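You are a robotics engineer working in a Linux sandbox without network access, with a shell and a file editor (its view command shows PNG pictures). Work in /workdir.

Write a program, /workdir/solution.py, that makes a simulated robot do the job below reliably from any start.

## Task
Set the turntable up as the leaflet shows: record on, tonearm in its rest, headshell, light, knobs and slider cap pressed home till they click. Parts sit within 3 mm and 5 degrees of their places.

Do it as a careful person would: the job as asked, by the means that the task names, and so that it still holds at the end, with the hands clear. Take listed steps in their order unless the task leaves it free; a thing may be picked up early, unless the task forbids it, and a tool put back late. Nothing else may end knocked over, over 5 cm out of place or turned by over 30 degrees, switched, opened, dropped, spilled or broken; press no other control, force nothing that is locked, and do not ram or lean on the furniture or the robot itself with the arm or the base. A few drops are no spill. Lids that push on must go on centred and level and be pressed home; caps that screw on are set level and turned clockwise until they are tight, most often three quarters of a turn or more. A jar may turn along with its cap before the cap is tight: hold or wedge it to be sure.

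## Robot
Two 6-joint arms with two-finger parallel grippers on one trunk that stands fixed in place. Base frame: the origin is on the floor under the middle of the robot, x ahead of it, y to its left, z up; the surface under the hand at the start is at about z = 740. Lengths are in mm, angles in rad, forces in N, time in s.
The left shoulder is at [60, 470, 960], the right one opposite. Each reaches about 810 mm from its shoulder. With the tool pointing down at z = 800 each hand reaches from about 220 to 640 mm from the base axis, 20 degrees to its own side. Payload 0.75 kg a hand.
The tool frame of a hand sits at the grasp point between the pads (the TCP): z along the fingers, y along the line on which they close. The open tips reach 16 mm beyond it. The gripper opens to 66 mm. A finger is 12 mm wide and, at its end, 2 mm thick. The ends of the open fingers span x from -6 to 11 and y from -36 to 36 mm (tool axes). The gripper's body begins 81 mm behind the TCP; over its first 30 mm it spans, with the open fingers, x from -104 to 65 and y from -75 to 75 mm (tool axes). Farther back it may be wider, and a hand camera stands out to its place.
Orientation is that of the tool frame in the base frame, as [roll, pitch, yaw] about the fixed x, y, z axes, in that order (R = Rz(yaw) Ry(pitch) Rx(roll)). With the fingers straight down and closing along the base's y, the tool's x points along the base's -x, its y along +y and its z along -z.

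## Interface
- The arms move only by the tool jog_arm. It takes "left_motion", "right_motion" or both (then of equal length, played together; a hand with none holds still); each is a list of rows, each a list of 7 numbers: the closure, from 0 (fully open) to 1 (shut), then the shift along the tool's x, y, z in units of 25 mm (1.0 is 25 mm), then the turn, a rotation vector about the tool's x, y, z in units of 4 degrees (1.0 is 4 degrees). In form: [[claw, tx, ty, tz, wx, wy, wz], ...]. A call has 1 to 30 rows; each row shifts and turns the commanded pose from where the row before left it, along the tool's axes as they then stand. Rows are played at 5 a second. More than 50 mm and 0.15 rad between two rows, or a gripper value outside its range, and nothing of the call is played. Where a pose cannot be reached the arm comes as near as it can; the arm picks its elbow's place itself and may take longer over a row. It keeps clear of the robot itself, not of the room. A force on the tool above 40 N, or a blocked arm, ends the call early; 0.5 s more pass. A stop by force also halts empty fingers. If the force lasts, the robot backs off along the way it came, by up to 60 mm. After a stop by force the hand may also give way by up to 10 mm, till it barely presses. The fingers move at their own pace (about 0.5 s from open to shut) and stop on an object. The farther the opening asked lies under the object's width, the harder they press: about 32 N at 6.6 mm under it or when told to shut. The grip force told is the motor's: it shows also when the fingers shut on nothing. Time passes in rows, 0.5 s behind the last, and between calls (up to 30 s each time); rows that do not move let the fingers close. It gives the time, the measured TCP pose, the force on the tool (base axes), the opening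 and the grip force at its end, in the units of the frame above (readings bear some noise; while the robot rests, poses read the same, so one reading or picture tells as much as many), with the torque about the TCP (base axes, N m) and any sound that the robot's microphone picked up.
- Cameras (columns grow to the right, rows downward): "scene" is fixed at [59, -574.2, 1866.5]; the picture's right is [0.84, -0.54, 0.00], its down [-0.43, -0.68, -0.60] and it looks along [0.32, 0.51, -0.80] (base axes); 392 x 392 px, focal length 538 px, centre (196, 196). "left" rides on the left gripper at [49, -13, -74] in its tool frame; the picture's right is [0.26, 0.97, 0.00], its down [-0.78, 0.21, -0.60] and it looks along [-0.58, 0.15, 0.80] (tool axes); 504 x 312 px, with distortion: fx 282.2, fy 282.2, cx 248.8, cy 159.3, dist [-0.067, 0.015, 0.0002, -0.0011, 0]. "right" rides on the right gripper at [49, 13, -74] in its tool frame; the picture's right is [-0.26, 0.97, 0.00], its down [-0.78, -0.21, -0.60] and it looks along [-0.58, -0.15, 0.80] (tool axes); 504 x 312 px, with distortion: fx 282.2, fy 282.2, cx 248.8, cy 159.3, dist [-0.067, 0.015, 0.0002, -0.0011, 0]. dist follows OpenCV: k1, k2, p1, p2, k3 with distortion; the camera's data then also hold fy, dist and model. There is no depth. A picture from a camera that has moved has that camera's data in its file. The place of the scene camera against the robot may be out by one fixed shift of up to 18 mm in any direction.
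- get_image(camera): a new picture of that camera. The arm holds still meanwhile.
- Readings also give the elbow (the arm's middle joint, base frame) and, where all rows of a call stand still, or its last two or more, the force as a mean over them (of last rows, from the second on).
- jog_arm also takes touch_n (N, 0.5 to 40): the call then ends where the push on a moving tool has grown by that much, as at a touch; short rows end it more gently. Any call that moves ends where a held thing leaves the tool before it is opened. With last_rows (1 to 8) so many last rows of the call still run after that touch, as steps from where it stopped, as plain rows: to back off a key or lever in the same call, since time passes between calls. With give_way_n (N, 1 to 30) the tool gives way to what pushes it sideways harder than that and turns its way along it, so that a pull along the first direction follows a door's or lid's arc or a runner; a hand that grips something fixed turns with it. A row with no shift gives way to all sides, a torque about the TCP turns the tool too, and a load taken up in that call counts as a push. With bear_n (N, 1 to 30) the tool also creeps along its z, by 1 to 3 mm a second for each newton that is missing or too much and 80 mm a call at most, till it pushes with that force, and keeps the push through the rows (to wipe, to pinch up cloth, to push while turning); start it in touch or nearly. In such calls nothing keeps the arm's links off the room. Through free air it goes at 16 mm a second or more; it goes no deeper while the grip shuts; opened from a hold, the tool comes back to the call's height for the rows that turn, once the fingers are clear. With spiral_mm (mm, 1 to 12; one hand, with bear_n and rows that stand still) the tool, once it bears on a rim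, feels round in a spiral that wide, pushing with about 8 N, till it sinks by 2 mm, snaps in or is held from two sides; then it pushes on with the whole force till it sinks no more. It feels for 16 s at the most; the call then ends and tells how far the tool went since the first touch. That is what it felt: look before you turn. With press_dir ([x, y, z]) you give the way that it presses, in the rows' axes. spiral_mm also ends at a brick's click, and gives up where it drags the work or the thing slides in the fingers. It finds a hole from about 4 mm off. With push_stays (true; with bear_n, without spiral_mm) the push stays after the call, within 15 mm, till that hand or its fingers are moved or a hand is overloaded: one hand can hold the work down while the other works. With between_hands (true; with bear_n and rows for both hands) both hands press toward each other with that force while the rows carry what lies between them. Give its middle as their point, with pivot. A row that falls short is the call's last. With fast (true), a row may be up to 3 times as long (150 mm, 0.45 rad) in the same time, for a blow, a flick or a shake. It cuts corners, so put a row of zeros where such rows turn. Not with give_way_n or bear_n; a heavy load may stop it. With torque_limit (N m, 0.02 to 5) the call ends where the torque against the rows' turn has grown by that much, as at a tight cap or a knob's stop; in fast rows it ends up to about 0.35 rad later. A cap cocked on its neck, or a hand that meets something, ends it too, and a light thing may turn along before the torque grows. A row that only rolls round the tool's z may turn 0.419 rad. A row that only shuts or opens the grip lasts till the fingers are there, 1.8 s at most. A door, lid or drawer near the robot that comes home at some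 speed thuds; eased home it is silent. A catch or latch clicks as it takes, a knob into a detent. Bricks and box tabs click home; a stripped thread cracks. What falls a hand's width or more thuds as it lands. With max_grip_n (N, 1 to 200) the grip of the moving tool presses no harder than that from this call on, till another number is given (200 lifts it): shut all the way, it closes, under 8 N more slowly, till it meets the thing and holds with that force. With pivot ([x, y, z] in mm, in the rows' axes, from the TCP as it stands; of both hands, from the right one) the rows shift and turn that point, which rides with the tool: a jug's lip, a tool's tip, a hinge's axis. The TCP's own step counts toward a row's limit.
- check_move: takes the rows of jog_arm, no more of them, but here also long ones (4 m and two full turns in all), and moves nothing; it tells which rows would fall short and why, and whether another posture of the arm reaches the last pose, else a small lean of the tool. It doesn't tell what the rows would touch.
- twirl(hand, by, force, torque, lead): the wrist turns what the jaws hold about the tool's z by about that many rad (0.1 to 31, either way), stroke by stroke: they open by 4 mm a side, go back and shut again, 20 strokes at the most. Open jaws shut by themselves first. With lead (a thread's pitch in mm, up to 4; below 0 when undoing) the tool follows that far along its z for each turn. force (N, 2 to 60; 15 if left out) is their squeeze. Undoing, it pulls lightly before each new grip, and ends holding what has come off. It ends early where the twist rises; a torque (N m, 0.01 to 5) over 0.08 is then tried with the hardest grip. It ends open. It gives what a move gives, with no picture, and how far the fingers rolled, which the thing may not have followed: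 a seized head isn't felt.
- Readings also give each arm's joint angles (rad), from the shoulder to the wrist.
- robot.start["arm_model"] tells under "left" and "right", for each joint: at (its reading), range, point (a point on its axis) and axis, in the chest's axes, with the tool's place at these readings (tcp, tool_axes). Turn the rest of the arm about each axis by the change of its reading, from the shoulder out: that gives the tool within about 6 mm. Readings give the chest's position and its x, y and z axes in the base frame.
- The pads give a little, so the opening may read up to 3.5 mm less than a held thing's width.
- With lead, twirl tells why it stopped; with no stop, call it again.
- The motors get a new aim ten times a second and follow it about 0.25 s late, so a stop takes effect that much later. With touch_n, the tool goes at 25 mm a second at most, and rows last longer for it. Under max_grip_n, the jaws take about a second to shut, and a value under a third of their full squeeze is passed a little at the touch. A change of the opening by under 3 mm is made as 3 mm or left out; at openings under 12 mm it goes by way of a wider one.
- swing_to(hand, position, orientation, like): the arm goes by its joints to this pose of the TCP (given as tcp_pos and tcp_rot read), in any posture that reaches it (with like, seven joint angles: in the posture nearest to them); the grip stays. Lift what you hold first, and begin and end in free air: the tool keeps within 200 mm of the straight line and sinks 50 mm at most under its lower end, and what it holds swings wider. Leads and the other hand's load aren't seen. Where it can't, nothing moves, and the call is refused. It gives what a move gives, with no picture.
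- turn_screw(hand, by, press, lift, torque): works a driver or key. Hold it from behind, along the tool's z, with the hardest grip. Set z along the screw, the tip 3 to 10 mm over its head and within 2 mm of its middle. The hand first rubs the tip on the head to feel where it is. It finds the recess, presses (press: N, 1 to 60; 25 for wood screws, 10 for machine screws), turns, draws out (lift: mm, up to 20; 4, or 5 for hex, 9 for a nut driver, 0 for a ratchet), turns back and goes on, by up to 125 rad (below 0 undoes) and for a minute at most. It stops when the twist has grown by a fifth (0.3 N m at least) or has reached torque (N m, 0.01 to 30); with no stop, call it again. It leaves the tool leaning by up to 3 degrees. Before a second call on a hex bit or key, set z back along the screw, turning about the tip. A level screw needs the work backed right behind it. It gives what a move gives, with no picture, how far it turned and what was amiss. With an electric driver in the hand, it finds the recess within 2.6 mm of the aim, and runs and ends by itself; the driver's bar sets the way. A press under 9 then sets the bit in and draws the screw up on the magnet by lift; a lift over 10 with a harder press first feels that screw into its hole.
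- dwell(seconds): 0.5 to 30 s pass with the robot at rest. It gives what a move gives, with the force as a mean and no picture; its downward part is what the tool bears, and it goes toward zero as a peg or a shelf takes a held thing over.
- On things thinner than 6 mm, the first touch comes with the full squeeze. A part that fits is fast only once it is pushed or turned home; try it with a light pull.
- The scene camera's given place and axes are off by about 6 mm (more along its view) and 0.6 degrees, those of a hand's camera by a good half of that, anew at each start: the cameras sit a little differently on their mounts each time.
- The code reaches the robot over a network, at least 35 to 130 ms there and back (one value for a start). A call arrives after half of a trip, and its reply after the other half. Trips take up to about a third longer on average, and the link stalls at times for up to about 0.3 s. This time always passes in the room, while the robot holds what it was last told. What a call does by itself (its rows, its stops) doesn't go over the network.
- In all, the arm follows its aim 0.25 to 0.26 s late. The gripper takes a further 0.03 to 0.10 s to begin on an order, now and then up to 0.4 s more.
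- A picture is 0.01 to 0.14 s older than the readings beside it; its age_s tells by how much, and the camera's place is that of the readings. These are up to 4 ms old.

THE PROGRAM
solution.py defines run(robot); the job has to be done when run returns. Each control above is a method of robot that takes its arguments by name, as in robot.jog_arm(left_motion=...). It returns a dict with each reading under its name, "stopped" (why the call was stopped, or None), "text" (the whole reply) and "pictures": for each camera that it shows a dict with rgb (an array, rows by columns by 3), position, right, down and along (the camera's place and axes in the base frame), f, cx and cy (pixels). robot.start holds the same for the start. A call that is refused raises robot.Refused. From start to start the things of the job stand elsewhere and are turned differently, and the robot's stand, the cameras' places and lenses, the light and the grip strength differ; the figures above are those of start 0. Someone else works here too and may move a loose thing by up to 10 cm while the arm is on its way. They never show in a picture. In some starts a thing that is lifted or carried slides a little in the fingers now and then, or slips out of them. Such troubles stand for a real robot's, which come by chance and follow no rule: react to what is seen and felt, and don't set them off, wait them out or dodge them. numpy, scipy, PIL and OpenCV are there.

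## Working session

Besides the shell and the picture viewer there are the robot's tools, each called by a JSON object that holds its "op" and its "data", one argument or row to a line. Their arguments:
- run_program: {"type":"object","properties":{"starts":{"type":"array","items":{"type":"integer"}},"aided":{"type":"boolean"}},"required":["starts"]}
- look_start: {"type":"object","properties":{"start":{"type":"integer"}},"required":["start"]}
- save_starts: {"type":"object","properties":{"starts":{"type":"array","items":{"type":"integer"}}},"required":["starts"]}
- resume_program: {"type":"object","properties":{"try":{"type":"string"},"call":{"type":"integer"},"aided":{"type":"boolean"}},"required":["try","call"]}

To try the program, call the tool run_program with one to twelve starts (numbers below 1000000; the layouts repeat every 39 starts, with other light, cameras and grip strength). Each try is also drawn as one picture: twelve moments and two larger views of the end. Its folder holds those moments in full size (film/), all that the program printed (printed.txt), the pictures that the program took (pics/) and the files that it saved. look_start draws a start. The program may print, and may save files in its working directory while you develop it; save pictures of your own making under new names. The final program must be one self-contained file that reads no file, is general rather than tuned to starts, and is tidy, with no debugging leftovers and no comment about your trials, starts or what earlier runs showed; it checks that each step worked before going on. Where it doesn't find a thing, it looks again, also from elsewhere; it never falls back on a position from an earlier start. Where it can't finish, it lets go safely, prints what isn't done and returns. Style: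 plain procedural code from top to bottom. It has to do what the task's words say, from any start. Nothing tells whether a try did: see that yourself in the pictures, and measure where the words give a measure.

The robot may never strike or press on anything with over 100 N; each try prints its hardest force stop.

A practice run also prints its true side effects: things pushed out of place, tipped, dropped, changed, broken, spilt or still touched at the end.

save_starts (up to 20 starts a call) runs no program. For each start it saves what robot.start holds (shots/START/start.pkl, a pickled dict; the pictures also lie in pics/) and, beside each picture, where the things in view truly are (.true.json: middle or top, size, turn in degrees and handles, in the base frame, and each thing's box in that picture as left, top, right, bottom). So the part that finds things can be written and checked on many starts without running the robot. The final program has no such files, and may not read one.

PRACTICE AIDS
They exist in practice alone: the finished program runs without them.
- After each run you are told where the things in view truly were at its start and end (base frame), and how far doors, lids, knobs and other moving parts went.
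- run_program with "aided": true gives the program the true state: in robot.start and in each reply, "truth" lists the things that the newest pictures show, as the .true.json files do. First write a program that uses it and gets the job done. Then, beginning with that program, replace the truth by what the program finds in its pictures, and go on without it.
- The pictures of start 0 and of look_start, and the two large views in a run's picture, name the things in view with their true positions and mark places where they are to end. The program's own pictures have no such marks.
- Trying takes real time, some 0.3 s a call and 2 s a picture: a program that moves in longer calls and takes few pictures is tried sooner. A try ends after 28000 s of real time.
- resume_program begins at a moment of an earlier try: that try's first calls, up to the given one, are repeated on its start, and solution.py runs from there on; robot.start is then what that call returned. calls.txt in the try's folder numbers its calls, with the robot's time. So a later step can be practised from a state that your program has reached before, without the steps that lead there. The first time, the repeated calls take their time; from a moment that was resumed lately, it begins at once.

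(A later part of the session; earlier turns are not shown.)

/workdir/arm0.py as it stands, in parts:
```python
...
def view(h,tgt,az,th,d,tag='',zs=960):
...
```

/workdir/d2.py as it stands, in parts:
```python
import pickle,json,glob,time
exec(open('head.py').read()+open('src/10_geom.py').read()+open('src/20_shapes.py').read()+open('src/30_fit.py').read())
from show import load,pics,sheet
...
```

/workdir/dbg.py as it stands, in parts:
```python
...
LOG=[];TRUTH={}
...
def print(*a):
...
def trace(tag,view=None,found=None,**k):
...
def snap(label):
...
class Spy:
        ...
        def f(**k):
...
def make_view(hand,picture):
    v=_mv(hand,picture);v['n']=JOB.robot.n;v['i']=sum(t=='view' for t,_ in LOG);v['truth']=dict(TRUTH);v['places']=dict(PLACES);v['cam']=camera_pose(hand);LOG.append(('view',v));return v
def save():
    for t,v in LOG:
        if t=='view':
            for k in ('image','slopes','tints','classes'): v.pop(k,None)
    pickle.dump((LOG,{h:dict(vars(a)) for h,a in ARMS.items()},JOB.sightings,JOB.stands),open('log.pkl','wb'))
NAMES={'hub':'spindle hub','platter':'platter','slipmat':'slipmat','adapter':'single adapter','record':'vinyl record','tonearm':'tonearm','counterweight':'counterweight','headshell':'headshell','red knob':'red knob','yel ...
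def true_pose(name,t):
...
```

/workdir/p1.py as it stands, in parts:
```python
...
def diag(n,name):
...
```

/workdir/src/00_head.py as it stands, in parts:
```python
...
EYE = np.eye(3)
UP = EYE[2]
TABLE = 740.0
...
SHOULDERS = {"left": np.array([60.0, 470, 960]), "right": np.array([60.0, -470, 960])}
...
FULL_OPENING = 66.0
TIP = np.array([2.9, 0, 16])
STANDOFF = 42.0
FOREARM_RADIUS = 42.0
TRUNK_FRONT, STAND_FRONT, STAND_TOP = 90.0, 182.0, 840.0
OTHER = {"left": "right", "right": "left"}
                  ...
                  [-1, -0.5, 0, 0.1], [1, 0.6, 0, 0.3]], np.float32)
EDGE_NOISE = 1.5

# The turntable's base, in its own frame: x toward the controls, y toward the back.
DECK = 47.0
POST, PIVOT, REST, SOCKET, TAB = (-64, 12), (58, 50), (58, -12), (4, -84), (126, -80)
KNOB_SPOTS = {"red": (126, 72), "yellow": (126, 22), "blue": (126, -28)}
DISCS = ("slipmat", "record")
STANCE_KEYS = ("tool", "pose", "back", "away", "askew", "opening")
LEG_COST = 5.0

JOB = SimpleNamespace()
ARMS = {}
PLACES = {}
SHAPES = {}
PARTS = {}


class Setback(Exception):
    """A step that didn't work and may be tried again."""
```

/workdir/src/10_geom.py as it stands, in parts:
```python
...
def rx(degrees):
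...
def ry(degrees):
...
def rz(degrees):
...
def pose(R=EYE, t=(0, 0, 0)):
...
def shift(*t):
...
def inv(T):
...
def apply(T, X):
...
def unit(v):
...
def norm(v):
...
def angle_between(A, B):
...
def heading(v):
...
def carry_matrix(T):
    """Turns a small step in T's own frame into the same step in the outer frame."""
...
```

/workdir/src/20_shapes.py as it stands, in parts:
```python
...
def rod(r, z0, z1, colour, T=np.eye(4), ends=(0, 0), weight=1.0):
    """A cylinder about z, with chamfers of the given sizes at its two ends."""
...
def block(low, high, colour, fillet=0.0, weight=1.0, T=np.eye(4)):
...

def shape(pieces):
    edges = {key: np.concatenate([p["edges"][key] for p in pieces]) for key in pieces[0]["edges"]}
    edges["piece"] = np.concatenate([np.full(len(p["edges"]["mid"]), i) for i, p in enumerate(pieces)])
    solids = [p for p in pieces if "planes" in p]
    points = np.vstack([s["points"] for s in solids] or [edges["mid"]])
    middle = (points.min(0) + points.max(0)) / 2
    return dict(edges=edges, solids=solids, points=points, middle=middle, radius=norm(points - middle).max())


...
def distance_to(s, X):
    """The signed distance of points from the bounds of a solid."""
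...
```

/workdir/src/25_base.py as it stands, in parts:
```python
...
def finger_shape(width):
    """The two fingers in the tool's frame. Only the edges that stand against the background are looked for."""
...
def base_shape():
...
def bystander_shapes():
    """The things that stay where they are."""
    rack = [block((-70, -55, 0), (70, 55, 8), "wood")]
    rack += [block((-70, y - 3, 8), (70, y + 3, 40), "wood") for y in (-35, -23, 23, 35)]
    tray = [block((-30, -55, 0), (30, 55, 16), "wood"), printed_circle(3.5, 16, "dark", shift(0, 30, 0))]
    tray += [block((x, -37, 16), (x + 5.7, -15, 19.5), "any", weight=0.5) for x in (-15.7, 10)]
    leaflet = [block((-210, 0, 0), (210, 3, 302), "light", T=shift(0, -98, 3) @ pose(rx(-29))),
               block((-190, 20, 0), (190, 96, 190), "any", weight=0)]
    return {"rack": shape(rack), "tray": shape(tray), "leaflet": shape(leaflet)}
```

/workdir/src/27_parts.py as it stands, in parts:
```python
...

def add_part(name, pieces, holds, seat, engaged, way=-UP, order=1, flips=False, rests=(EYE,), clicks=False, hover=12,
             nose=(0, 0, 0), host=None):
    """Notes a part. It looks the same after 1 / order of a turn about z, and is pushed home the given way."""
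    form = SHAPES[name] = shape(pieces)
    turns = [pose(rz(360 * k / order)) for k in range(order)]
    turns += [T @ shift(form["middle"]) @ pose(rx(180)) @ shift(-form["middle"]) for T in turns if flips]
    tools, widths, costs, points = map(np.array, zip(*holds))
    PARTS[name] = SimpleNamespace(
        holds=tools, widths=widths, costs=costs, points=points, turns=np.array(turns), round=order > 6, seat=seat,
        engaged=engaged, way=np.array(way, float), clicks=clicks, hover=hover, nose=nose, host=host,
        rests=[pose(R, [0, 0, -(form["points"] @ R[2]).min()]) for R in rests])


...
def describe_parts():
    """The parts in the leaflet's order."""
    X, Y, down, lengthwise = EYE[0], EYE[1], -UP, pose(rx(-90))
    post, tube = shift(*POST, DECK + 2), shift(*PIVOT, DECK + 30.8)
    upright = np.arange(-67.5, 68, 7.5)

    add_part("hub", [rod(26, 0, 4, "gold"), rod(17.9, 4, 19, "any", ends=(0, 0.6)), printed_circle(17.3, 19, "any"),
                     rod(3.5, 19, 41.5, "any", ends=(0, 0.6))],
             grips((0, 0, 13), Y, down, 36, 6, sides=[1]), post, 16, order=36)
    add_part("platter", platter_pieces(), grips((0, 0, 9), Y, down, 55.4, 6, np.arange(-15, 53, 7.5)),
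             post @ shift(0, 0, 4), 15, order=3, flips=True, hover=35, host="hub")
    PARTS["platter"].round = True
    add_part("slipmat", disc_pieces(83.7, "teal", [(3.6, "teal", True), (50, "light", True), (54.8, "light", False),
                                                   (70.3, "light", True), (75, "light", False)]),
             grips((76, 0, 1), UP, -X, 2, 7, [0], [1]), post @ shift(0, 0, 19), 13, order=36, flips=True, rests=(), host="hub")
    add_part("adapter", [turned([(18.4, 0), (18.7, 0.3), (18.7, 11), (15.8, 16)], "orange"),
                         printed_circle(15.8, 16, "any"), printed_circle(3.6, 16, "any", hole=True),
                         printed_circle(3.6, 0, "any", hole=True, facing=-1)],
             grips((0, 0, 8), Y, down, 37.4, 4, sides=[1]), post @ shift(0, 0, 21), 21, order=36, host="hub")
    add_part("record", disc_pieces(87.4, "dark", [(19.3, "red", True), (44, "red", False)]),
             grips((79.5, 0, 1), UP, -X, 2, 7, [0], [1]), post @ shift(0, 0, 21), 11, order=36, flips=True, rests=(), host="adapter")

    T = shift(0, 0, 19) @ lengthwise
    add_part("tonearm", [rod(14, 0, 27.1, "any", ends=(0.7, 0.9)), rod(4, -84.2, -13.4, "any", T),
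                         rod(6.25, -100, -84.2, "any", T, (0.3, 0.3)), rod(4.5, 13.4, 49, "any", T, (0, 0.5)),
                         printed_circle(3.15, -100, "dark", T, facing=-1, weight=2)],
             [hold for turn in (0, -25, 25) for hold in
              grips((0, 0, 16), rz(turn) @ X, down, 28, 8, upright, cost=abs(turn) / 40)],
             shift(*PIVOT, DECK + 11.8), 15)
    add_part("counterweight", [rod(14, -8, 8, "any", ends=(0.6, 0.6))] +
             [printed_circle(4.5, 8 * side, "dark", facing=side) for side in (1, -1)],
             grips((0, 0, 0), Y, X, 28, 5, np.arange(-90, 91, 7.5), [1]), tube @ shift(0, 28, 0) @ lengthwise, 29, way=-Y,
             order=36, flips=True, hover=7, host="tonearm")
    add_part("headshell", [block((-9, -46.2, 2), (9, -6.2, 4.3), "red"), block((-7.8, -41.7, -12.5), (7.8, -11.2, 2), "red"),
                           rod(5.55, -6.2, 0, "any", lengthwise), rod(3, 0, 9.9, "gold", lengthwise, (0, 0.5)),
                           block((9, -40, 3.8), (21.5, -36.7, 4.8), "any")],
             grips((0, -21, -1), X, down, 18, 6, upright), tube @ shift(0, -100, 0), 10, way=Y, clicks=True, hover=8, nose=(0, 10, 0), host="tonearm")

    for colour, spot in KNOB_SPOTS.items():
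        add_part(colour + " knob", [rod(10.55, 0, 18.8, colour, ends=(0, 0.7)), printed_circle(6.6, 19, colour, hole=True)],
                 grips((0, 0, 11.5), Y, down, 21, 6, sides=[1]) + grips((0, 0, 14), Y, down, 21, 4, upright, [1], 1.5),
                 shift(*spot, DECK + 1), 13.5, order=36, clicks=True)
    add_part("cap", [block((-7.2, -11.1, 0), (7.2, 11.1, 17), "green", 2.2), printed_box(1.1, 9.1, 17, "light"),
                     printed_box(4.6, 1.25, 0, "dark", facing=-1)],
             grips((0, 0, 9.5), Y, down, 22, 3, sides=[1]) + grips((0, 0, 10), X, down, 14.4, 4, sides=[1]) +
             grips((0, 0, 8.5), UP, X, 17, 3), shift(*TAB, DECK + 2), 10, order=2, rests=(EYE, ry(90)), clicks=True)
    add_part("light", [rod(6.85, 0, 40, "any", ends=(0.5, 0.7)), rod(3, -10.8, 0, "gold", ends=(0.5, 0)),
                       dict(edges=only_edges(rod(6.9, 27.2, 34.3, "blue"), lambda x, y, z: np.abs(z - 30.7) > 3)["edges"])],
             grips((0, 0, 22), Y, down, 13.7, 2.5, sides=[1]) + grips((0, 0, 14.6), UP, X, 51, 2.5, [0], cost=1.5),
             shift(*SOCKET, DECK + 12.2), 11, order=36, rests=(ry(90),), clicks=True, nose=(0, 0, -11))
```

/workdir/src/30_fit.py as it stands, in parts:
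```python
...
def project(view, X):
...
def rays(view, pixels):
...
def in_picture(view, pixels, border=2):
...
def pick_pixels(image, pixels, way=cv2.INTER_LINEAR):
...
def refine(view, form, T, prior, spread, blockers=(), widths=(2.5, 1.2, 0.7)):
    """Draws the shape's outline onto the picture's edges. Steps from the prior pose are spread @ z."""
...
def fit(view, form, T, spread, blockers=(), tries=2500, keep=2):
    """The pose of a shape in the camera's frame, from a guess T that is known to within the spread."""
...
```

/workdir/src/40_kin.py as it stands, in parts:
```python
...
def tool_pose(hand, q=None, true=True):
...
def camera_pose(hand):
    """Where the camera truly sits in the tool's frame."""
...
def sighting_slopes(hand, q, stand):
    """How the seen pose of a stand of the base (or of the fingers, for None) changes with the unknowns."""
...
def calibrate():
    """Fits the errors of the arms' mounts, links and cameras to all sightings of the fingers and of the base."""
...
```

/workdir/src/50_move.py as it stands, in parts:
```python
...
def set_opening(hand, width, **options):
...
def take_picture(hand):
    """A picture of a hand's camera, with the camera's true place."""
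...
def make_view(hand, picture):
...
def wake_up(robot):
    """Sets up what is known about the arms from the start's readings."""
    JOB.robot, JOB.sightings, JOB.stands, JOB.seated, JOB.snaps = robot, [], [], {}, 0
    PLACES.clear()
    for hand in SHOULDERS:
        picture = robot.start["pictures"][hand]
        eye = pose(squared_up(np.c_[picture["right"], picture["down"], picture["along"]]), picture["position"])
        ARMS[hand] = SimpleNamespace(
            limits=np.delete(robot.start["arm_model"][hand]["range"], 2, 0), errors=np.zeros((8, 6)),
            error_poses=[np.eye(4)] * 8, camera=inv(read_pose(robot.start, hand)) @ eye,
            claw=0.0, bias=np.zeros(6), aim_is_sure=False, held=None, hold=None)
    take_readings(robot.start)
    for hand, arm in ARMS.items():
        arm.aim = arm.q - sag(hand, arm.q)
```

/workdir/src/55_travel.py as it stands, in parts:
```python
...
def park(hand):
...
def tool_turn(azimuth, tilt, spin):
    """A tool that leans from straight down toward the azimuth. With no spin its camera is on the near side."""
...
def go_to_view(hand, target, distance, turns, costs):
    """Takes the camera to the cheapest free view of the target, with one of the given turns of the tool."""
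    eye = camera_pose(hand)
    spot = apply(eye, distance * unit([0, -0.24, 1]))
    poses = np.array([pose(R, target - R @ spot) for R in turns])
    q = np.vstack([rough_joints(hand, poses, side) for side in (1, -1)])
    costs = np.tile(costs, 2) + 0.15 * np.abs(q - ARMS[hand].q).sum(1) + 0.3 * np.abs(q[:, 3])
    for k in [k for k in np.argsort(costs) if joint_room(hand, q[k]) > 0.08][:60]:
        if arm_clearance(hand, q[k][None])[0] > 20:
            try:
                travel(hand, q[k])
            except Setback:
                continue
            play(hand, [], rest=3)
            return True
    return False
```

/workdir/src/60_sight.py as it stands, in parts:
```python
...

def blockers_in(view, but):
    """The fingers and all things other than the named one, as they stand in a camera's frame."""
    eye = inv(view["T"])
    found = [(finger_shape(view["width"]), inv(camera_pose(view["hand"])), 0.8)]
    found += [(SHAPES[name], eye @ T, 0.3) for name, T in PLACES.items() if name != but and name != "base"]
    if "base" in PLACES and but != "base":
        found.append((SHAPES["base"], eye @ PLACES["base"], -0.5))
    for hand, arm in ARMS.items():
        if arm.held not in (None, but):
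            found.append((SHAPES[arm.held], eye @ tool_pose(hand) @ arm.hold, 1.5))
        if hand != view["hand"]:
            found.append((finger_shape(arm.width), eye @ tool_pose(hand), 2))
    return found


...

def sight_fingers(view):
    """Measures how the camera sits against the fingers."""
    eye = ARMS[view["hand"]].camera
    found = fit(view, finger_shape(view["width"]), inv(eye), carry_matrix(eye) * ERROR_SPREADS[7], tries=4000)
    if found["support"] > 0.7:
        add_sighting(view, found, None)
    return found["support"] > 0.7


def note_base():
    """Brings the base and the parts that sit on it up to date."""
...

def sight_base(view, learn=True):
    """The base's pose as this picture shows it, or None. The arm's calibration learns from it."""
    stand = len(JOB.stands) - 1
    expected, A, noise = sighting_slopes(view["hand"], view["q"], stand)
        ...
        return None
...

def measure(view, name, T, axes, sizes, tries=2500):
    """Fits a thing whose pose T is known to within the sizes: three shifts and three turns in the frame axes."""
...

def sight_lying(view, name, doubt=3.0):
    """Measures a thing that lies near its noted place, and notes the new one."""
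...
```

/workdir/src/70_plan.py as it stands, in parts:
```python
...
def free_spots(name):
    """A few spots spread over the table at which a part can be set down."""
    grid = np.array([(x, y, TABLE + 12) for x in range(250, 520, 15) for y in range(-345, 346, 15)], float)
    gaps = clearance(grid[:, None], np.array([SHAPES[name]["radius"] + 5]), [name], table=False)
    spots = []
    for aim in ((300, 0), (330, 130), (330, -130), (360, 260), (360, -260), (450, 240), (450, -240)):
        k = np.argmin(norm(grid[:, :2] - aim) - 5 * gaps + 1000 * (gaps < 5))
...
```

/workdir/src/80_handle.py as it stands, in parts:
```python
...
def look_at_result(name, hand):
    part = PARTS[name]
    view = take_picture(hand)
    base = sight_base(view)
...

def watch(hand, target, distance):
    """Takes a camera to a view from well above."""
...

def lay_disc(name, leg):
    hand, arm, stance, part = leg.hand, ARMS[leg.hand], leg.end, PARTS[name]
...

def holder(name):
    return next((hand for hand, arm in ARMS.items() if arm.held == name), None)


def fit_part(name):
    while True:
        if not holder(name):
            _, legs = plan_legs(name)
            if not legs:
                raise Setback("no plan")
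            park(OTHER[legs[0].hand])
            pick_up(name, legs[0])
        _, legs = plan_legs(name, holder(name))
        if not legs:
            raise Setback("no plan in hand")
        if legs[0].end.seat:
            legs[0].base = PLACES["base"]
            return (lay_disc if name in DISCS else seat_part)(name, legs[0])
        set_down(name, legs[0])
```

```bash
cd /workdir && cat > src/65_find.py <<'EOF'
# ---------------------------------------------------------------- finding things wherever they lie

def colour_masks(view):
    """Which pixels have each colour, once the picture is balanced on the table's own."""
    hue, depth, level = cv2.split(cv2.cvtColor(view["image"], cv2.COLOR_RGB2HSV))
    table = (np.abs(hue - 45) < 20) & (np.abs(depth - 0.3) < 0.2) & (level > 45)
    if table.sum() > 3000:
        JOB.table_colour = np.median(view["image"][table], 0)
    balanced = cv2.GaussianBlur(view["image"], (0, 0), 0.7) / JOB.table_colour * TABLE_TINT
    hsv = cv2.cvtColor(balanced.astype(np.float32), cv2.COLOR_RGB2HSV)
    hsv[..., 0] = (hsv[..., 0] + 30) % 360 - 30
    return {colour: cv2.inRange(hsv, *np.array(ranges, float).T.copy()) for colour, ranges in PAINTS.items()}


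def on_level(view, pixels, z):
    """Where the sight lines of pixels meet a level plane."""
    lines = rays(view, pixels) @ view["T"][:3, :3].T
    return view["T"][:3, 3] + lines * ((z - view["T"][2, 3]) / np.minimum(lines[:, 2], -0.05))[:, None]


def patches(view, mask, z, least, most):
    """The middle pixels of the patches of a mask whose areas, were they at the height z, lie in a range."""
    _, _, stats, middles = cv2.connectedComponentsWithStats(cv2.morphologyEx(mask, cv2.MORPH_OPEN, np.ones((2, 2))))
    at = on_level(view, middles, z)
    area = stats[:, 4] * (apply(inv(view["T"]), at)[:, 2] / view["f"]) ** 2
    wanted = (area > least) & (area < most) & (stats[:, 4] > 12) & (np.abs(at[:, :2] - (480, 0)) < (400, 600)).all(1)
    return middles[1:][wanted[1:]] - 0.5


def find_base(view, masks):
    """Finds the base anew, by the row of coloured rings round its knobs' shafts."""
    rings = [patches(view, masks[colour], TABLE + DECK, 80, 1100) for colour in KNOB_SPOTS]
    for pixels in product(*rings):
        red, yellow, blue = on_level(view, pixels, TABLE + DECK)
        if abs(norm(red - blue) - 100) < 18 and norm(red + blue - 2 * yellow) < 22:
            R = rz(heading(red - blue) - 90)
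            guess = pose(R, (red + yellow + blue) / 3 - R @ (*KNOB_SPOTS["yellow"], DECK))
            found = measure(view, "base", guess, guess @ shift(*KNOB_SPOTS["yellow"], DECK),
                            [3, 3, 3, 0.03, 0.03, 0.04], tries=6000)
            if found.good and found.count > 100:
                add_stand(found.T)
                return True
    return False


def on_base(X):
    return bool((np.abs(apply(inv(PLACES["base"]), X)[:2]) < (160, 110)).all())


def guesses(view, masks, name):
    """Poses at which a thing may stand, going by its colour and size, with how far off they may be."""
    if name in PLACES:
        yield PLACES[name], 3, 0.06
    holder, spots = STOWED.get(name, (None, ()))
    for T in spots if holder in PLACES else ():
        yield PLACES[holder] @ T, 5, 0.04
    if name == "leaflet":
        for y in (-100, 0, 100):
            yield pose(rz(-90), PLACES["base"][:3, 3] + (280, y, 0)), 35, 0.12
    if name not in MARKS:
        return
    colour, point, least, most, doubt = MARKS[name]
    for rest in PARTS[name].rests if name in PARTS else [np.eye(4)]:
        mark = apply(rest, point)
        upright = abs(rest[2, 2]) > 0.99
        span = 360 // ORDERS.get(name, 1) if upright else 360
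        for pixel in patches(view, masks[colour], TABLE + mark[2], least, most):
            floor = TABLE + DECK * on_base(on_level(view, pixel, TABLE + DECK + mark[2])[0])
            at = on_level(view, pixel, floor + mark[2])[0]
            if floor == TABLE or name in PARTS:
                for turn in range(0, span, 30):
                    yield pose(rz(turn), at) @ shift(-mark) @ rest, doubt, 0.2


def overlap(name, T, other):
    """Whether a thing at T would stand where another one is noted."""
    stowed = STOWED.get(name, [None])[0] == other or STOWED.get(other, [None])[0] == name
    middle = apply(inv(PLACES[other]) @ T, SHAPES[name]["middle"])[None]
    return other != name and not stowed and min(distance_to(s, middle)[0] for s in SHAPES[other]["solids"]) < 4


def take_stock(view):
    """Notes the loose things that a picture shows better than they were seen before."""
    masks = colour_masks(view)
    for name in [*BYSTANDERS, *PARTS]:
        if name in JOB.seated or holder(name):
            continue
        for T, doubt, turn in list(guesses(view, masks, name)):
            rivals = [other for other in PLACES if other in JOB.evidence and other not in JOB.seated and overlap(name, T, other)]
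            bar = max([JOB.evidence.get(other, 0) for other in [name, *rivals]] + [LEAST_EVIDENCE])
            tilt = 0.03 if name in DISCS else 0.008
            found = measure(view, name, T, shift(apply(T, SHAPES[name]["middle"])), [doubt, doubt, 1, tilt, tilt, turn],
                            tries=int(150 * doubt), seen_through=rivals)
            if found.support > 0.72 and found.evidence > bar:
                for other in rivals:
                    del PLACES[other], JOB.evidence[other]
                PLACES[name], JOB.evidence[name] = found.T, found.evidence
    grid = np.stack(np.meshgrid(np.arange(100, 900, 10), np.arange(-600, 600, 10), [TABLE]), -1).reshape(-1, 3)
    pixels = project(view, apply(inv(view["T"]), grid))
    bare = cv2.erode(masks["table"], np.ones((7, 7)))
    JOB.bare_table += list(grid[in_picture(view, pixels) & (pick_pixels(bare, pixels) > 250)[0].ravel()[:len(grid)], :2])


EOF
grep -n "def pick_pixels" -A4 src/30_fit.py
```

```text
24:def pick_pixels(image, pixels, way=cv2.INTER_LINEAR):
25-    maps = pixels.astype(np.float32).reshape(-1, pixels.shape[-2], 2)
26-    out = cv2.remap(image, maps, None, way, borderMode=cv2.BORDER_REPLICATE)
27-    return out.reshape(pixels.shape[:-1] + image.shape[2:])
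28-
```

```bash
cd /workdir && cat > src/65_find.py <<'EOF'
# ---------------------------------------------------------------- finding things wherever they lie

def colour_patches(view):
    """The hulls of the patches of each colour, once the picture is balanced on the table's own, and the table's pixels."""
    hue, depth, level = cv2.split(cv2.cvtColor(view["image"], cv2.COLOR_RGB2HSV))
    table = (np.abs(hue - 45) < 20) & (np.abs(depth - 0.3) < 0.2) & (level > 45)
    if table.sum() > 3000:
        JOB.table_colour = np.median(view["image"][table], 0)
    balanced = cv2.GaussianBlur(view["image"], (0, 0), 0.6) / JOB.table_colour * TABLE_TINT
    hsv = cv2.cvtColor(balanced.astype(np.float32), cv2.COLOR_RGB2HSV)
    hsv[..., 0] = (hsv[..., 0] + 30) % 360 - 30
    patches = {}
    for colour, (low, high) in PAINTS.items():
        mask = cv2.morphologyEx(cv2.inRange(hsv, low, high), cv2.MORPH_OPEN, np.ones((2, 2)))
        hulls = [cv2.convexHull(c)[:, 0].astype(np.float32) - 1
                 for c in cv2.findContours(mask, cv2.RETR_CCOMP, cv2.CHAIN_APPROX_SIMPLE)[0] if cv2.contourArea(c, True) < -15]
        patches[colour] = hulls
    return patches, cv2.erode(cv2.inRange(hsv, *TABLE_PAINT), np.ones((7, 7)))


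def middle_of(hull):
    m = cv2.moments(hull)
    return np.array([m["m10"], m["m01"]]) / m["m00"]


def on_level(view, pixel, z):
    """Where the sight line of a pixel meets a level plane."""
    line = view["T"][:3, :3] @ rays(view, pixel)[0]
    return view["T"][:3, 3] + line * (z - view["T"][2, 3]) / min(line[2], -0.05)


def find_base(view):
    """Finds the base anew, by the row of coloured rings round its knobs' shafts."""
    patches = colour_patches(view)[0]
    rings = [[on_level(view, middle_of(hull), TABLE + DECK) for hull in patches[colour]] for colour in KNOB_SPOTS]
    for red, yellow, blue in product(*rings):
        if abs(norm(red - blue) - 100) < 18 and norm(red + blue - 2 * yellow) < 22:
            row = pose(rz(heading(red - blue) - 90), (red + yellow + blue) / 3)
            found = measure(view, "base", row @ inv(shift(*KNOB_SPOTS["yellow"], DECK)), row,
                            [3, 3, 3, 0.03, 0.03, 0.04], tries=6000)
            if found.support > 0.7 and found.count > 100:
                add_stand(found.T)
                add_sighting(view, found.fit, len(JOB.stands) - 1)
                return True
    return False


def on_base(X):
    return bool((np.abs(apply(inv(PLACES["base"]), X)[:2]) < (160, 110)).all())


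def patch_poses(view, hull, name, rests):
    """The poses in which a thing would best fill a patch of its colour."""
    points, area, pixel, rated = SHAPES[name]["painted"], cv2.contourArea(hull), middle_of(hull), []
    middle, eye = (points.min(0) + points.max(0)) / 2, inv(view["T"])
    for rest in rests:
        mark = apply(rest, middle)
        floor = TABLE + DECK * (name in PARTS and on_base(on_level(view, pixel, TABLE + DECK + mark[2])))
        at = on_level(view, pixel, floor + mark[2])
        span = 360 // SHAPES[name]["order"] if abs(rest[2, 2]) > 0.99 else 360
        for turn in range(0, span, 15) if abs(at[0] - 480) < 400 and abs(at[1]) < 600 else ():
            T = pose(rz(turn), at) @ shift(-mark) @ rest
            drawn = cv2.convexHull(project(view, apply(eye @ T, points)).astype(np.float32))
            size = cv2.contourArea(drawn)
            if not 0.15 < area / size < 4:
                break
            shared = cv2.intersectConvexConvex(drawn, hull)[0]
            rated.append((shared / (area + size - shared), T))
    rated.sort(key=lambda r: -r[0])
    return [T for share, T in rated[:4] if share > max(0.5, rated[0][0] - 0.12)]


def guesses(view, patches, name, any_way_up):
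    """Poses at which a thing may stand, with how far off they may be in mm and in rad."""
    if name in PLACES:
        yield PLACES[name], 3, 0.06
    for thing, stand, T in STOWAGE:
        if name == thing and stand in PLACES:
            yield PLACES[stand] @ T, 5, 0.04
        if name == stand == "rack" and thing in PLACES and abs(PLACES[thing][2, 2]) < 0.3:
            yield pose(rz(heading(PLACES[thing][:3, 2]) + 90), PLACES[thing][:3, 3]) @ shift(-T[:3, 3]), 5, 0.04
    if name == "leaflet":
        for y in (-100, 0, 100):
            yield pose(rz(-90), PLACES["base"][:3, 3] + (280, y, 0)), 35, 0.12
    form = SHAPES[name]
    for hull in patches.get(form["paint"], ()):
        for T in patch_poses(view, hull, name, form["rests"] if any_way_up else form["rests"][:1]):
            yield T, 2 + form["radius"] / 20, 0.15


def overlap(name, T, other):
    """Whether a thing at T would stand where another one is noted."""
    if other == name or any({name, other} == {thing, stand} for thing, stand, _ in STOWAGE):
        return False
    middle = apply(inv(PLACES[other]) @ T, SHAPES[name]["middle"])[None]
    return min(distance_to(s, middle)[0] for s in SHAPES[other]["solids"]) < 4


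def take_stock(view, any_way_up=()):
    """Notes the loose things that a picture shows better than they were seen before, and where it shows the table."""
    patches, bare = colour_patches(view)
    for name in [*DISCS, "rack", "tray", "leaflet", *PARTS]:
        if name in JOB.seated or holder(name):
            continue
        for T, doubt, turn in guesses(view, patches, name, name in any_way_up):
            rivals = [other for other in PLACES if overlap(name, T, other)]
            if any(other not in JOB.evidence for other in rivals):
                continue
            tilt = 0.03 if name in DISCS else 0.008
            found = measure(view, name, T, shift(apply(T, SHAPES[name]["middle"])), [doubt, doubt, 1, tilt, tilt, turn],
                            tries=int(150 * doubt), through=rivals)
            if found.support > 0.7 and found.evidence > max(JOB.evidence.get(other, 10) for other in [name, *rivals]):
                for other in rivals:
                    forget(other)
                PLACES[name], JOB.evidence[name] = found.T, found.evidence
    grid = np.array(list(product(range(100, 900, 10), range(-600, 600, 10), [TABLE])))
    pixels = project(view, apply(inv(view["T"]), grid))
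    JOB.bare_table = np.vstack([JOB.bare_table, grid[in_picture(view, pixels) & (pick_pixels(bare, pixels) > 250), :2]])


def forget(name):
    for notes in (PLACES, JOB.evidence, JOB.seated):
        notes.pop(name, None)


EOF
python - <<'EOF'
def sub(p,*pairs):
    s=open(p).read()
    for a,b in zip(pairs[::2],pairs[1::2]):
        assert s.count(a)==1,(p,a,s.count(a));s=s.replace(a,b)
    open(p,'w').write(s)
open('ed.py','w').write('''def sub(p,*pairs):
    s=open(p).read()
    for a,b in zip(pairs[::2],pairs[1::2]):
        assert s.count(a)==1,(p,a,s.count(a));s=s.replace(a,b)
    open(p,'w').write(s)
def cut(p,a,b,new):
    s=open(p).read();i=s.index(a);j=s.index(b,i+1) if b else len(s)
    open(p,'w').write(s[:i]+new+s[j:])
''')
sub('src/00_head.py','EDGE_NOISE = 1.5\n','''EDGE_NOISE = 1.5

# The ranges of hue, saturation and brightness of the things' colours, with the table at TABLE_TINT.
TABLE_TINT = np.array([1, 0.913, 0.733])
TABLE_PAINT = ((33, 0.17, 0.45), (50, 0.38, 2))
PAINTS = {"red": ((-20, 0.35, 0.25), (14, 1, 9)), "orange": ((14, 0.5, 0.3), (27, 1, 9)),
          "wood": ((25, 0.38, 0.3), (35, 0.75, 9)), "yellow": ((35, 0.42, 0.3), (62, 1, 9)),
          "green": ((95, 0.3, 0.25), (157, 1, 9)), "teal": ((160, 0.3, 0.2), (200, 1, 9)),
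          "blue": ((205, 0.3, 0.25), (245, 1, 9)), "grey": ((-30, 0, 0.2), (330, 0.15, 9)),
          "white": ((-30, 0, 0.9), (330, 0.13, 9))}
''','SHAPES = {}\n','SHAPES = {}\nSTOWAGE = []\n')
sub('src/20_shapes.py','def shape(pieces):\n','def shape(pieces, paint=None, painted=None, order=1, rests=(EYE,)):\n    """A shape whose first solids have the paint. It looks the same after 1 / order of a turn about z."""\n',
'''    return dict(edges=edges, solids=solids, points=points, middle=middle, radius=norm(points - middle).max())''',
'''    return dict(edges=edges, solids=solids, points=points, middle=middle, radius=norm(points - middle).max(), order=order,
                paint=paint, painted=np.vstack([s["points"] for s in solids[:painted]]),
                rests=[pose(R, [0, 0, -(points @ R[2]).min()]) for R in rests])''',
'np.vstack([s["points"] for s in solids] or [edges["mid"]])','np.vstack([s["points"] for s in solids])')
sub('src/25_base.py','"tray": shape(tray)','"tray": shape(tray, "wood", 1)')
sub('src/27_parts.py','''def add_part(name, pieces, holds, seat, engaged, way=-UP, order=1, flips=False, rests=(EYE,), clicks=False, hover=12,
             nose=(0, 0, 0), host=None):
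    """Notes a part. It looks the same after 1 / order of a turn about z, and is pushed home the given way."""
    form = SHAPES[name] = shape(pieces)
''','''def add_part(name, paint, pieces, holds, seat, engaged, way=-UP, order=1, flips=False, rests=(EYE,), clicks=False,
             hover=12, nose=(0, 0, 0), host=None, painted=None):
    """Notes a part, which is pushed home the given way."""
    form = SHAPES[name] = shape(pieces, paint, painted, order, rests)
''','''nose=nose, host=host,
        rests=[pose(R, [0, 0, -(form["points"] @ R[2]).min()]) for R in rests])''','nose=nose, host=host)',
'add_part("hub", [','add_part("hub", "yellow", [','add_part("platter", ','add_part("platter", "grey", ','add_part("slipmat", ','add_part("slipmat", "teal", ',
'add_part("adapter", ','add_part("adapter", "orange", ','add_part("record", disc_pieces','add_part("record", "red", [rod(44, 0, 2, "red", weight=0)] + disc_pieces',
'add_part("tonearm", ','add_part("tonearm", "grey", ','add_part("counterweight", ','add_part("counterweight", "grey", ','add_part("headshell", ','add_part("headshell", "red", ',
'add_part(colour + " knob", ','add_part(colour + " knob", colour, ','add_part("cap", ','add_part("cap", "green", ','add_part("light", ','add_part("light", "white", ',
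'rests=(), host="hub")','rests=(rx(90), EYE), host="hub")','rests=(), host="adapter")','rests=(rx(90), EYE), host="adapter", painted=1)',
'nose=(0, 10, 0), host="tonearm")','nose=(0, 10, 0), host="tonearm", painted=2)','nose=(0, 0, -11))\n','''nose=(0, 0, -11), painted=1)

    for name in DISCS:
        SHAPES[name]["rests"][0][2, 3] += 8
        STOWAGE.extend((name, "rack", shift(0, y, 0) @ SHAPES[name]["rests"][0]) for y in (-28, 30))
    STOWAGE.append(("counterweight", "tray", shift(0, -25.5, 30) @ lengthwise))
''','rests=(EYE, ry(90)), clicks=True)','rests=(ry(90), EYE), clicks=True)')
sub('src/70_plan.py','''    part = PARTS[name]
    for spot, rest in product(free_spots(name), part.rests):''','''    part = PARTS[name]
    for spot, rest in product(free_spots(name), () if name in DISCS else SHAPES[name]["rests"]):''',
'''    spots = []
''','''    edges = ConvexHull(JOB.bare_table).equations
    gaps = np.minimum(gaps, -(grid[:, :2] @ edges[:, :2].T + edges[:, 2]).max(1) - SHAPES[name]["radius"])
    spots = []
''','for x in range(250, 520, 15)','for x in range(235, 560, 15)')
from ed import cut
cut('src/60_sight.py','def blockers_in','def sight_fingers','''def holder(name):
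    return next((hand for hand, arm in ARMS.items() if arm.held == name), None)


def blockers_in(view, but):
    """The fingers and all things other than the named ones, as they stand in a camera's frame."""
    eye = inv(view["T"])
    found = [(finger_shape(view["width"]), inv(camera_pose(view["hand"])), 0.8)]
    found += [(SHAPES[name], eye @ T, -0.5 if name == "base" else 0.3) for name, T in PLACES.items()
              if name not in (*but, "unseen")]
    for hand, arm in ARMS.items():
        if arm.held not in (None, *but):
            found.append((SHAPES[arm.held], eye @ tool_pose(hand) @ arm.hold, 1.5))
        if hand != view["hand"]:
            found.append((finger_shape(arm.width), eye @ tool_pose(hand), 2))
    return found


def add_sighting(view, found, stand):
    JOB.sightings.append(dict(hand=view["hand"], q=view["q"], stand=stand, T=found["T"], information=found["information"]))
    calibrate()
    view["T"] = tool_pose(view["hand"], view["q"]) @ camera_pose(view["hand"])
    if JOB.stands:
        note_base()


def add_stand(T):
    """Notes that the base now stands somewhere else."""
    JOB.stands.append(pose(rz(heading(T[:3, 0])), [*T[:2, 3], TABLE]))


''')
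cut('src/60_sight.py','def sight_base','def sight_lying','''def sight_base(view):
    """The base's pose as this picture shows it, or as noted if it shows little of it. The calibration learns from it."""
    expected, A, noise = sighting_slopes(view["hand"], view["q"], len(JOB.stands) - 1)
    blockers = blockers_in(view, ["base"])
    for slide in (0, 7):
        spread = np.linalg.cholesky(2 * A @ JOB.doubt @ A.T + 16 * noise + slide ** 2 * np.diag([1, 1, 0, 0, 0, 3e-5]))
        found = fit(view, SHAPES["base"], expected, spread, blockers, tries=6000, keep=3)
        trace("base", view, found)
        if found["count"] < 60:
            break
        if found["support"] > 0.7 and (slide or found["surprise"] < 4):
            if slide:
                add_stand(view["T"] @ found["T"])
            if slide or found["count"] > 100:
                found = refine(view, SHAPES["base"], found["T"], found["T"], 3 * spread, blockers, (1, 0.7))
                add_sighting(view, found, len(JOB.stands) - 1)
            return view["T"] @ found["T"]
    if found["count"] > 90 and found["support"] < 0.5:
        JOB.base_is_lost = True
        raise Setback("the base isn't where it was")
    return PLACES["base"]


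def measure(view, name, T, axes, sizes, tries=2500, through=()):
    """Fits a thing whose pose T is known to within the sizes: three shifts and three turns in the frame axes."""
    spread = carry_matrix(inv(T) @ axes) * sizes
    found = fit(view, SHAPES[name], inv(view["T"]) @ T, spread, blockers_in(view, [name, *through]), tries)
    trace(name, view, found)
    return SimpleNamespace(T=view["T"] @ found["T"], support=found["support"], count=found["count"], fit=found,
                           evidence=found["evidence"], good=found["support"] > 0.6 and found["count"] > 25)


''')
sub('src/50_move.py','''    PLACES.clear()
''','''    JOB.evidence, JOB.bare_table, JOB.table_colour, JOB.base_is_lost = {}, np.zeros((0, 2)), 140 * TABLE_TINT, True
    for notes in (PLACES, STOWAGE):
        notes.clear()
''')
sub('src/80_handle.py','''def holder(name):
    return next((hand for hand, arm in ARMS.items() if arm.held == name), None)


''','')
cut('src/80_handle.py','def watch','def lay_disc','')
sub('src/25_base.py','''    return {"rack": shape(rack),''','''    unseen = [block((150, -600, 0), (900, 600, 190), "any"), block((590, -400, 0), (900, 400, 270), "any")]
    return {"unseen": shape(unseen), "rack": shape(rack),''')
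open('src/55_travel.py','a').write('''def watch(hand, target, distance, spins=range(0, 360, 30)):
    """Takes a camera to a view from well above."""
    azimuth = heading(target - SHOULDERS[hand])
    turns = [tool_turn(azimuth + a, tilt, spin) for a, tilt, spin in product(range(-40, 41, 20), range(0, 61, 10), spins)]
    aim = camera_pose(hand)[:3, :3] @ VIEW_AIM
    return go_to_view(hand, target, distance, turns, [np.arccos(-(R @ aim)[2]) * 4 for R in turns])


''')
sub('src/55_travel.py','distance * unit([0, -0.24, 1])','distance * VIEW_AIM')
sub('src/00_head.py','STANDOFF = 42.0\n','STANDOFF = 42.0\nVIEW_AIM = np.array([0, -0.18, 0.984])\n')
EOF
cat > src/67_survey.py <<'EOF'
def views_of(spots, distance=400):
    """Pictures of spots on the table from well above, each taken by the nearer of the empty hands."""
    for x, y in spots:
        for hand in sorted(ARMS, key=lambda h: -y * SHOULDERS[h][1]):
            if not ARMS[hand].held:
                if ARMS[hand].claw:
                    set_opening(hand, FULL_OPENING)
                if watch(hand, np.array([x, y, TABLE]), distance):
                    yield take_picture(hand)
                    break


def search_spots(near):
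    """Spots from which the whole table is seen, beginning with the given one and those nearest to it."""
    return [tuple(near[:2]), *sorted(SURVEY, key=lambda spot: norm(spot - near[:2]))]


def look_for_base(near):
    for distance in (400, 340):
        if any(find_base(view) for view in views_of(search_spots(near), distance)):
            JOB.base_is_lost = False
            return
    raise Setback("the base isn't to be seen")


def tour(hand):
    """Looks at the base from several sides and in several postures, to learn how the arm truly stands."""
    park(OTHER[hand])
    nudges = list(product(range(-30, 31, 15), (-10, 0, 10, 20), (-20, 0, 20)))
    for spot, distance, side, tilt, spin in TOUR:
        target = apply(PLACES["base"], (*spot, DECK))
        azimuth = heading(target - SHOULDERS[hand]) + side
        turns = [tool_turn(azimuth + a, tilt + b, spin + c) for a, b, c in nudges]
        if go_to_view(hand, target, distance, turns, np.abs(nudges) @ [1, 2, 1] / 15):
            view = take_picture(hand)
            try:
                sight_base(view)
            except Setback:
                if not find_base(view):
                    look_for_base(target)
                JOB.base_is_lost = False


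def get_bearings():
    """Finds the base, calibrates both arms on it and notes what lies on the table."""
    PLACES["unseen"] = shift(0, 0, TABLE)
    for hand in ARMS:
        sight_fingers(make_view(hand, JOB.robot.start["pictures"][hand]))
    look_for_base(np.array([500, -60]))
    for hand in ("right", "left"):
        tour(hand)
    slab = PLACES["unseen"]
    views = list(views_of(SURVEY))
    del PLACES["unseen"]
    for view in views:
        take_stock(view)


EOF
python - <<'EOF'
from ed import *
sub('src/00_head.py','JOB = SimpleNamespace()\n','''# Spots on the table to look at, and views of the base: spot, distance, side, tilt and spin of the tool.
SURVEY = [(x, side * y) for side in (1, -1)
          for x, y in ((470, 40), (300, 100), (300, 330), (470, 460), (640, 350), (470, 240), (640, 120))]
TOUR = [((90, 0), 330, 0, 10, 0), ((60, 0), 310, 50, 15, 0), ((60, 0), 310, -50, 15, 0), ((70, 20), 300, 0, 20, 90),
        ((70, -20), 300, 0, 30, 180), ((40, 0), 290, 45, 30, 180), ((40, 0), 290, -45, 30, -90)]

JOB = SimpleNamespace()
''')
sub('src/67_survey.py','    slab = PLACES["unseen"]\n','')
sub('dbg.py',"v['cam']=camera_pose(hand);LOG.append(('view',v));return v","""v['cam']=camera_pose(hand)
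    for t,o in LOG:
        if t=='view' and 'live' in o and o['i']<v['i']-1: o.pop('live').pop('slopes',None)
    LOG.append(('view',dict({a:b for a,b in v.items() if a!='image'},fits=v.setdefault('fits',[]),live=v)));return v""",
"for k in ('image','slopes','tints','classes'): v.pop(k,None)","v.pop('live',None)",
"    pickle.dump((LOG,","    import resource;print('RSS',resource.getrusage(0).ru_maxrss//1000,'CPU %.0f'%time.process_time())\n    pickle.dump((LOG,",
"    o=[]\n","    o=[]\n    if QUIET[0] and found is not None and tag!='base': return\n","LOG=[];","QUIET=[0];LOG=[];")
open('e7.py','w').write('''def compare():
    D=shift(PLACES['base'][:3,3]-true_pose('base',TRUTH['turntable base'])[:3,3]);o=[]
    for k,v in NAMES.items():
        if k not in PLACES: o.append(k.upper()+' MISSING');continue
        if v not in TRUTH: continue
        T=D@true_pose(k,TRUTH[v]);m=SHAPES[k]['middle'];d=norm(apply(T,m)-apply(PLACES[k],m))
        a=min(angle_between(T@S,PLACES[k]) for S in (PARTS[k].turns if k in PARTS else [np.eye(4),pose(rz(180))]))
        o.append('%s %.0f/%.0f(%.0f)%s'%(k[:5],d,a,JOB.evidence.get(k,0),' BAD' if d>6 or a>9 else ''))
    print('SURVEY',', '.join(o))
_ts=take_stock
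def take_stock(v,*a):
    QUIET[0]=1;_ts(v,*a);QUIET[0]=0;v.pop('slopes',None)
def begin(robot):
    wake_up(robot);SHAPES['base']=base_shape();SHAPES.update(bystander_shapes());describe_parts()
    get_bearings();compare()
def job(robot):
    begin(robot);snap('end')
''')
EOF
./mk.sh e7.py
```

```text
(no output)
```

{"op": "run_program", "data": {
  "starts": [0,7],
  "aided": true
}}

```text
start 0: the program ran to its end; ended at 95 s after 90 calls; force stops 0; side effects: none; picture: runs/036_start0/film.png
truly, at the start (base frame, mm): turntable base middle [445.0, 23.0, 780.0], turned -89.0 degrees; spindle hub middle [261.0, 150.0, 761.0], turned -90.0 degrees; platter middle [344.0, 335.0, 747.0], turned 169.0 degrees; slipmat middle [526.0, 295.0, 832.0], turned -89.0 degrees; vinyl record middle [584.0, 296.0, 835.0], turned -89.0 degrees; tonearm middle [532.0, -180.0, 753.0], turned -87.0 degrees; counterweight middle [431.0, -250.0, 770.0], turned -91.0 degrees; headshell middle [261.0, -153.0, 749.0], turned -76.0 degrees; target light middle [590.0, 84.0, 747.0], turned 75.0 degrees; red knob middle [348.0, -237.0, 749.0], turned 176.0 degrees; yellow knob middle [274.0, 211.0, 749.0], turned 7.0 degrees; blue knob middle [252.0, 73.0, 749.0], turned -176.0 degrees; slider cap middle [372.0, -176.0, 747.0], turned 38.0 degrees; parts block middle [456.0, -250.0, 750.0], turned -91.0 degrees; record rack middle [556.0, 296.0, 760.0], turned -89.0 degrees
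truly, at the end (base frame, mm): turntable base middle [445.0, 23.0, 780.0], turned -89.0 degrees; spindle hub middle [261.0, 150.0, 761.0], turned -90.0 degrees; platter middle [344.0, 335.0, 747.0], turned 169.0 degrees; slipmat middle [526.0, 295.0, 832.0], turned -89.0 degrees; single adapter middle [266.0, 21.0, 748.0], turned 7.0 degrees; vinyl record middle [584.0, 296.0, 835.0], turned -89.0 degrees; tonearm middle [532.0, -180.0, 753.0], turned -87.0 degrees; counterweight middle [431.0, -250.0, 770.0], turned -91.0 degrees; headshell middle [261.0, -153.0, 749.0], turned -76.0 degrees; target light middle [590.0, 84.0, 747.0], turned 75.0 degrees; yellow knob middle [274.0, 211.0, 749.0], turned 7.0 degrees; blue knob middle [252.0, 73.0, 749.0], turned -176.0 degrees; slider cap middle [372.0, -176.0, 747.0], turned 38.0 degrees; leaflet middle [754.0, -1.0, 873.0], turned -86.0 degrees; record rack middle [556.0, 296.0, 760.0], turned -89.0 degrees; parts block middle [456.0, -250.0, 750.0], turned -91.0 degrees

start 7: the program ran to its end; ended at 91 s after 87 calls; force stops 0; side effects: none; picture: runs/036_start7/film.png
truly, at the start (base frame, mm): turntable base middle [475.0, -81.0, 780.0], turned 93.0 degrees; spindle hub middle [301.0, 29.0, 761.0], turned 165.0 degrees; platter middle [354.0, 216.0, 747.0], turned -15.0 degrees; slipmat middle [512.0, 239.0, 832.0], turned -98.0 degrees; single adapter middle [304.0, -61.0, 748.0], turned -48.0 degrees; vinyl record middle [570.0, 231.0, 835.0], turned -98.0 degrees; tonearm middle [499.0, -292.0, 753.0], turned -92.0 degrees; counterweight middle [507.0, -360.0, 770.0], turned -92.0 degrees; headshell middle [281.0, -244.0, 749.0], turned -104.0 degrees; target light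 middle [278.0, -295.0, 747.0], turned -23.0 degrees; red knob middle [381.0, -365.0, 749.0], turned -65.0 degrees; yellow knob middle [386.0, -297.0, 749.0], turned 68.0 degrees; blue knob middle [263.0, -152.0, 749.0], turned -131.0 degrees; slider cap middle [314.0, -446.0, 747.0], turned -125.0 degrees; record rack middle [542.0, 235.0, 760.0], turned -98.0 degrees; parts block middle [532.0, -359.0, 750.0], turned -92.0 degrees
truly, at the end (base frame, mm): turntable base middle [475.0, -81.0, 780.0], turned 93.0 degrees; spindle hub middle [301.0, 29.0, 761.0], turned 165.0 degrees; platter middle [354.0, 216.0, 747.0], turned -15.0 degrees; slipmat middle [512.0, 239.0, 832.0], turned -98.0 degrees; single adapter middle [304.0, -61.0, 748.0], turned -48.0 degrees; vinyl record middle [570.0, 231.0, 835.0], turned -98.0 degrees; tonearm middle [499.0, -292.0, 753.0], turned -92.0 degrees; counterweight middle [507.0, -360.0, 770.0], turned -92.0 degrees; headshell middle [281.0, -244.0, 749.0], turned -104.0 degrees; red knob middle [381.0, -365.0, 749.0], turned -65.0 degrees; yellow knob middle [386.0, -297.0, 749.0], turned 68.0 degrees; slider cap middle [314.0, -446.0, 747.0], turned -125.0 degrees; leaflet middle [774.0, 6.0, 873.0], turned -86.0 degrees; record rack middle [542.0, 235.0, 760.0], turned -98.0 degrees; parts block middle [532.0, -359.0, 750.0], turned -92.0 degrees
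```

```bash
cd /workdir && cat runs/036*/log.txt runs/036*/printed.txt | cut -c1-400
```

```text
   3    4 base v2 support 0.96 count 535 surprise 2.4
   7   10 base v3 support 0.96 count 521 surprise 1.7
  10   13 base v4 support 0.97 count 597 surprise 0.8
  13   17 base v5 support 0.96 count 490 surprise 1.2
  16   20 base v6 support 0.97 count 499 surprise 0.6
  19   23 base v7 support 0.94 count 446 surprise 0.6
  22   26 base v8 support 0.97 count 525 surprise 0.5
  27   33 base v9 support 0.91 count 554 surprise 2.7
  30   36 base v10 support 0.92 count 521 surprise 1.2
  34   41 base v11 support 0.91 count 507 surprise 1.1
  38   45 base v12 support 0.90 count 547 surprise 1.4
  41   48 base v13 support 0.93 count 458 surprise 0.6
  44   50 base v14 support 0.94 count 461 surprise 0.5
  48   56 base v15 support 0.96 count 470 surprise 0.5
SURVEY hub 1/1(102), platt 3/32(243) BAD, SLIPMAT MISSING, adapt 2/2(64), RECORD MISSING, tonea 1/3(48), count 2/1(25), heads 3/0(50), red k 3/3(25), yello 2/3(31), blue  3/5(31), cap 1/180(22) BAD, LIGHT MISSING, RACK MISSING, tray 2/0(75), leafl 5/0(38), base 0/0(0)
SNAP 90 end
RSS 173 CPU 34
   3    4 base v2 support 0.98 count 549 surprise 4.5
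   7   10 base v3 support 0.99 count 537 surprise 1.3
  10   13 base v4 support 0.96 count 517 surprise 1.0
  13   17 base v5 support 0.97 count 508 surprise 0.9
  16   20 base v6 support 0.98 count 576 surprise 0.4
  19   22 base v7 support 0.98 count 440 surprise 0.5
  22   25 base v8 support 0.98 count 490 surprise 0.7
  26   31 base v9 support 0.95 count 575 surprise 0.7
  29   34 base v10 support 0.98 count 513 surprise 0.3
  32   38 base v11 support 0.95 count 593 surprise 1.0
  35   40 base v12 support 0.96 count 568 surprise 0.4
  38   44 base v13 support 0.98 count 533 surprise 0.6
  41   46 base v14 support 0.97 count 480 surprise 0.5
  45   52 base v15 support 0.98 count 483 surprise 0.8
SURVEY hub 2/4(104), platt 1/0(282), slipm 1/0(270), adapt 1/2(55), recor 2/1(78), tonea 1/0(66), count 1/0(30), heads 1/0(43), red k 1/5(26), yello 1/3(25), blue  1/1(25), cap 1/180(18) BAD, light 1/1(28), rack 4/1(98), tray 2/0(74), leafl 4/0(37), base 0/0(0)
SNAP 87 end
RSS 175 CPU 47
```

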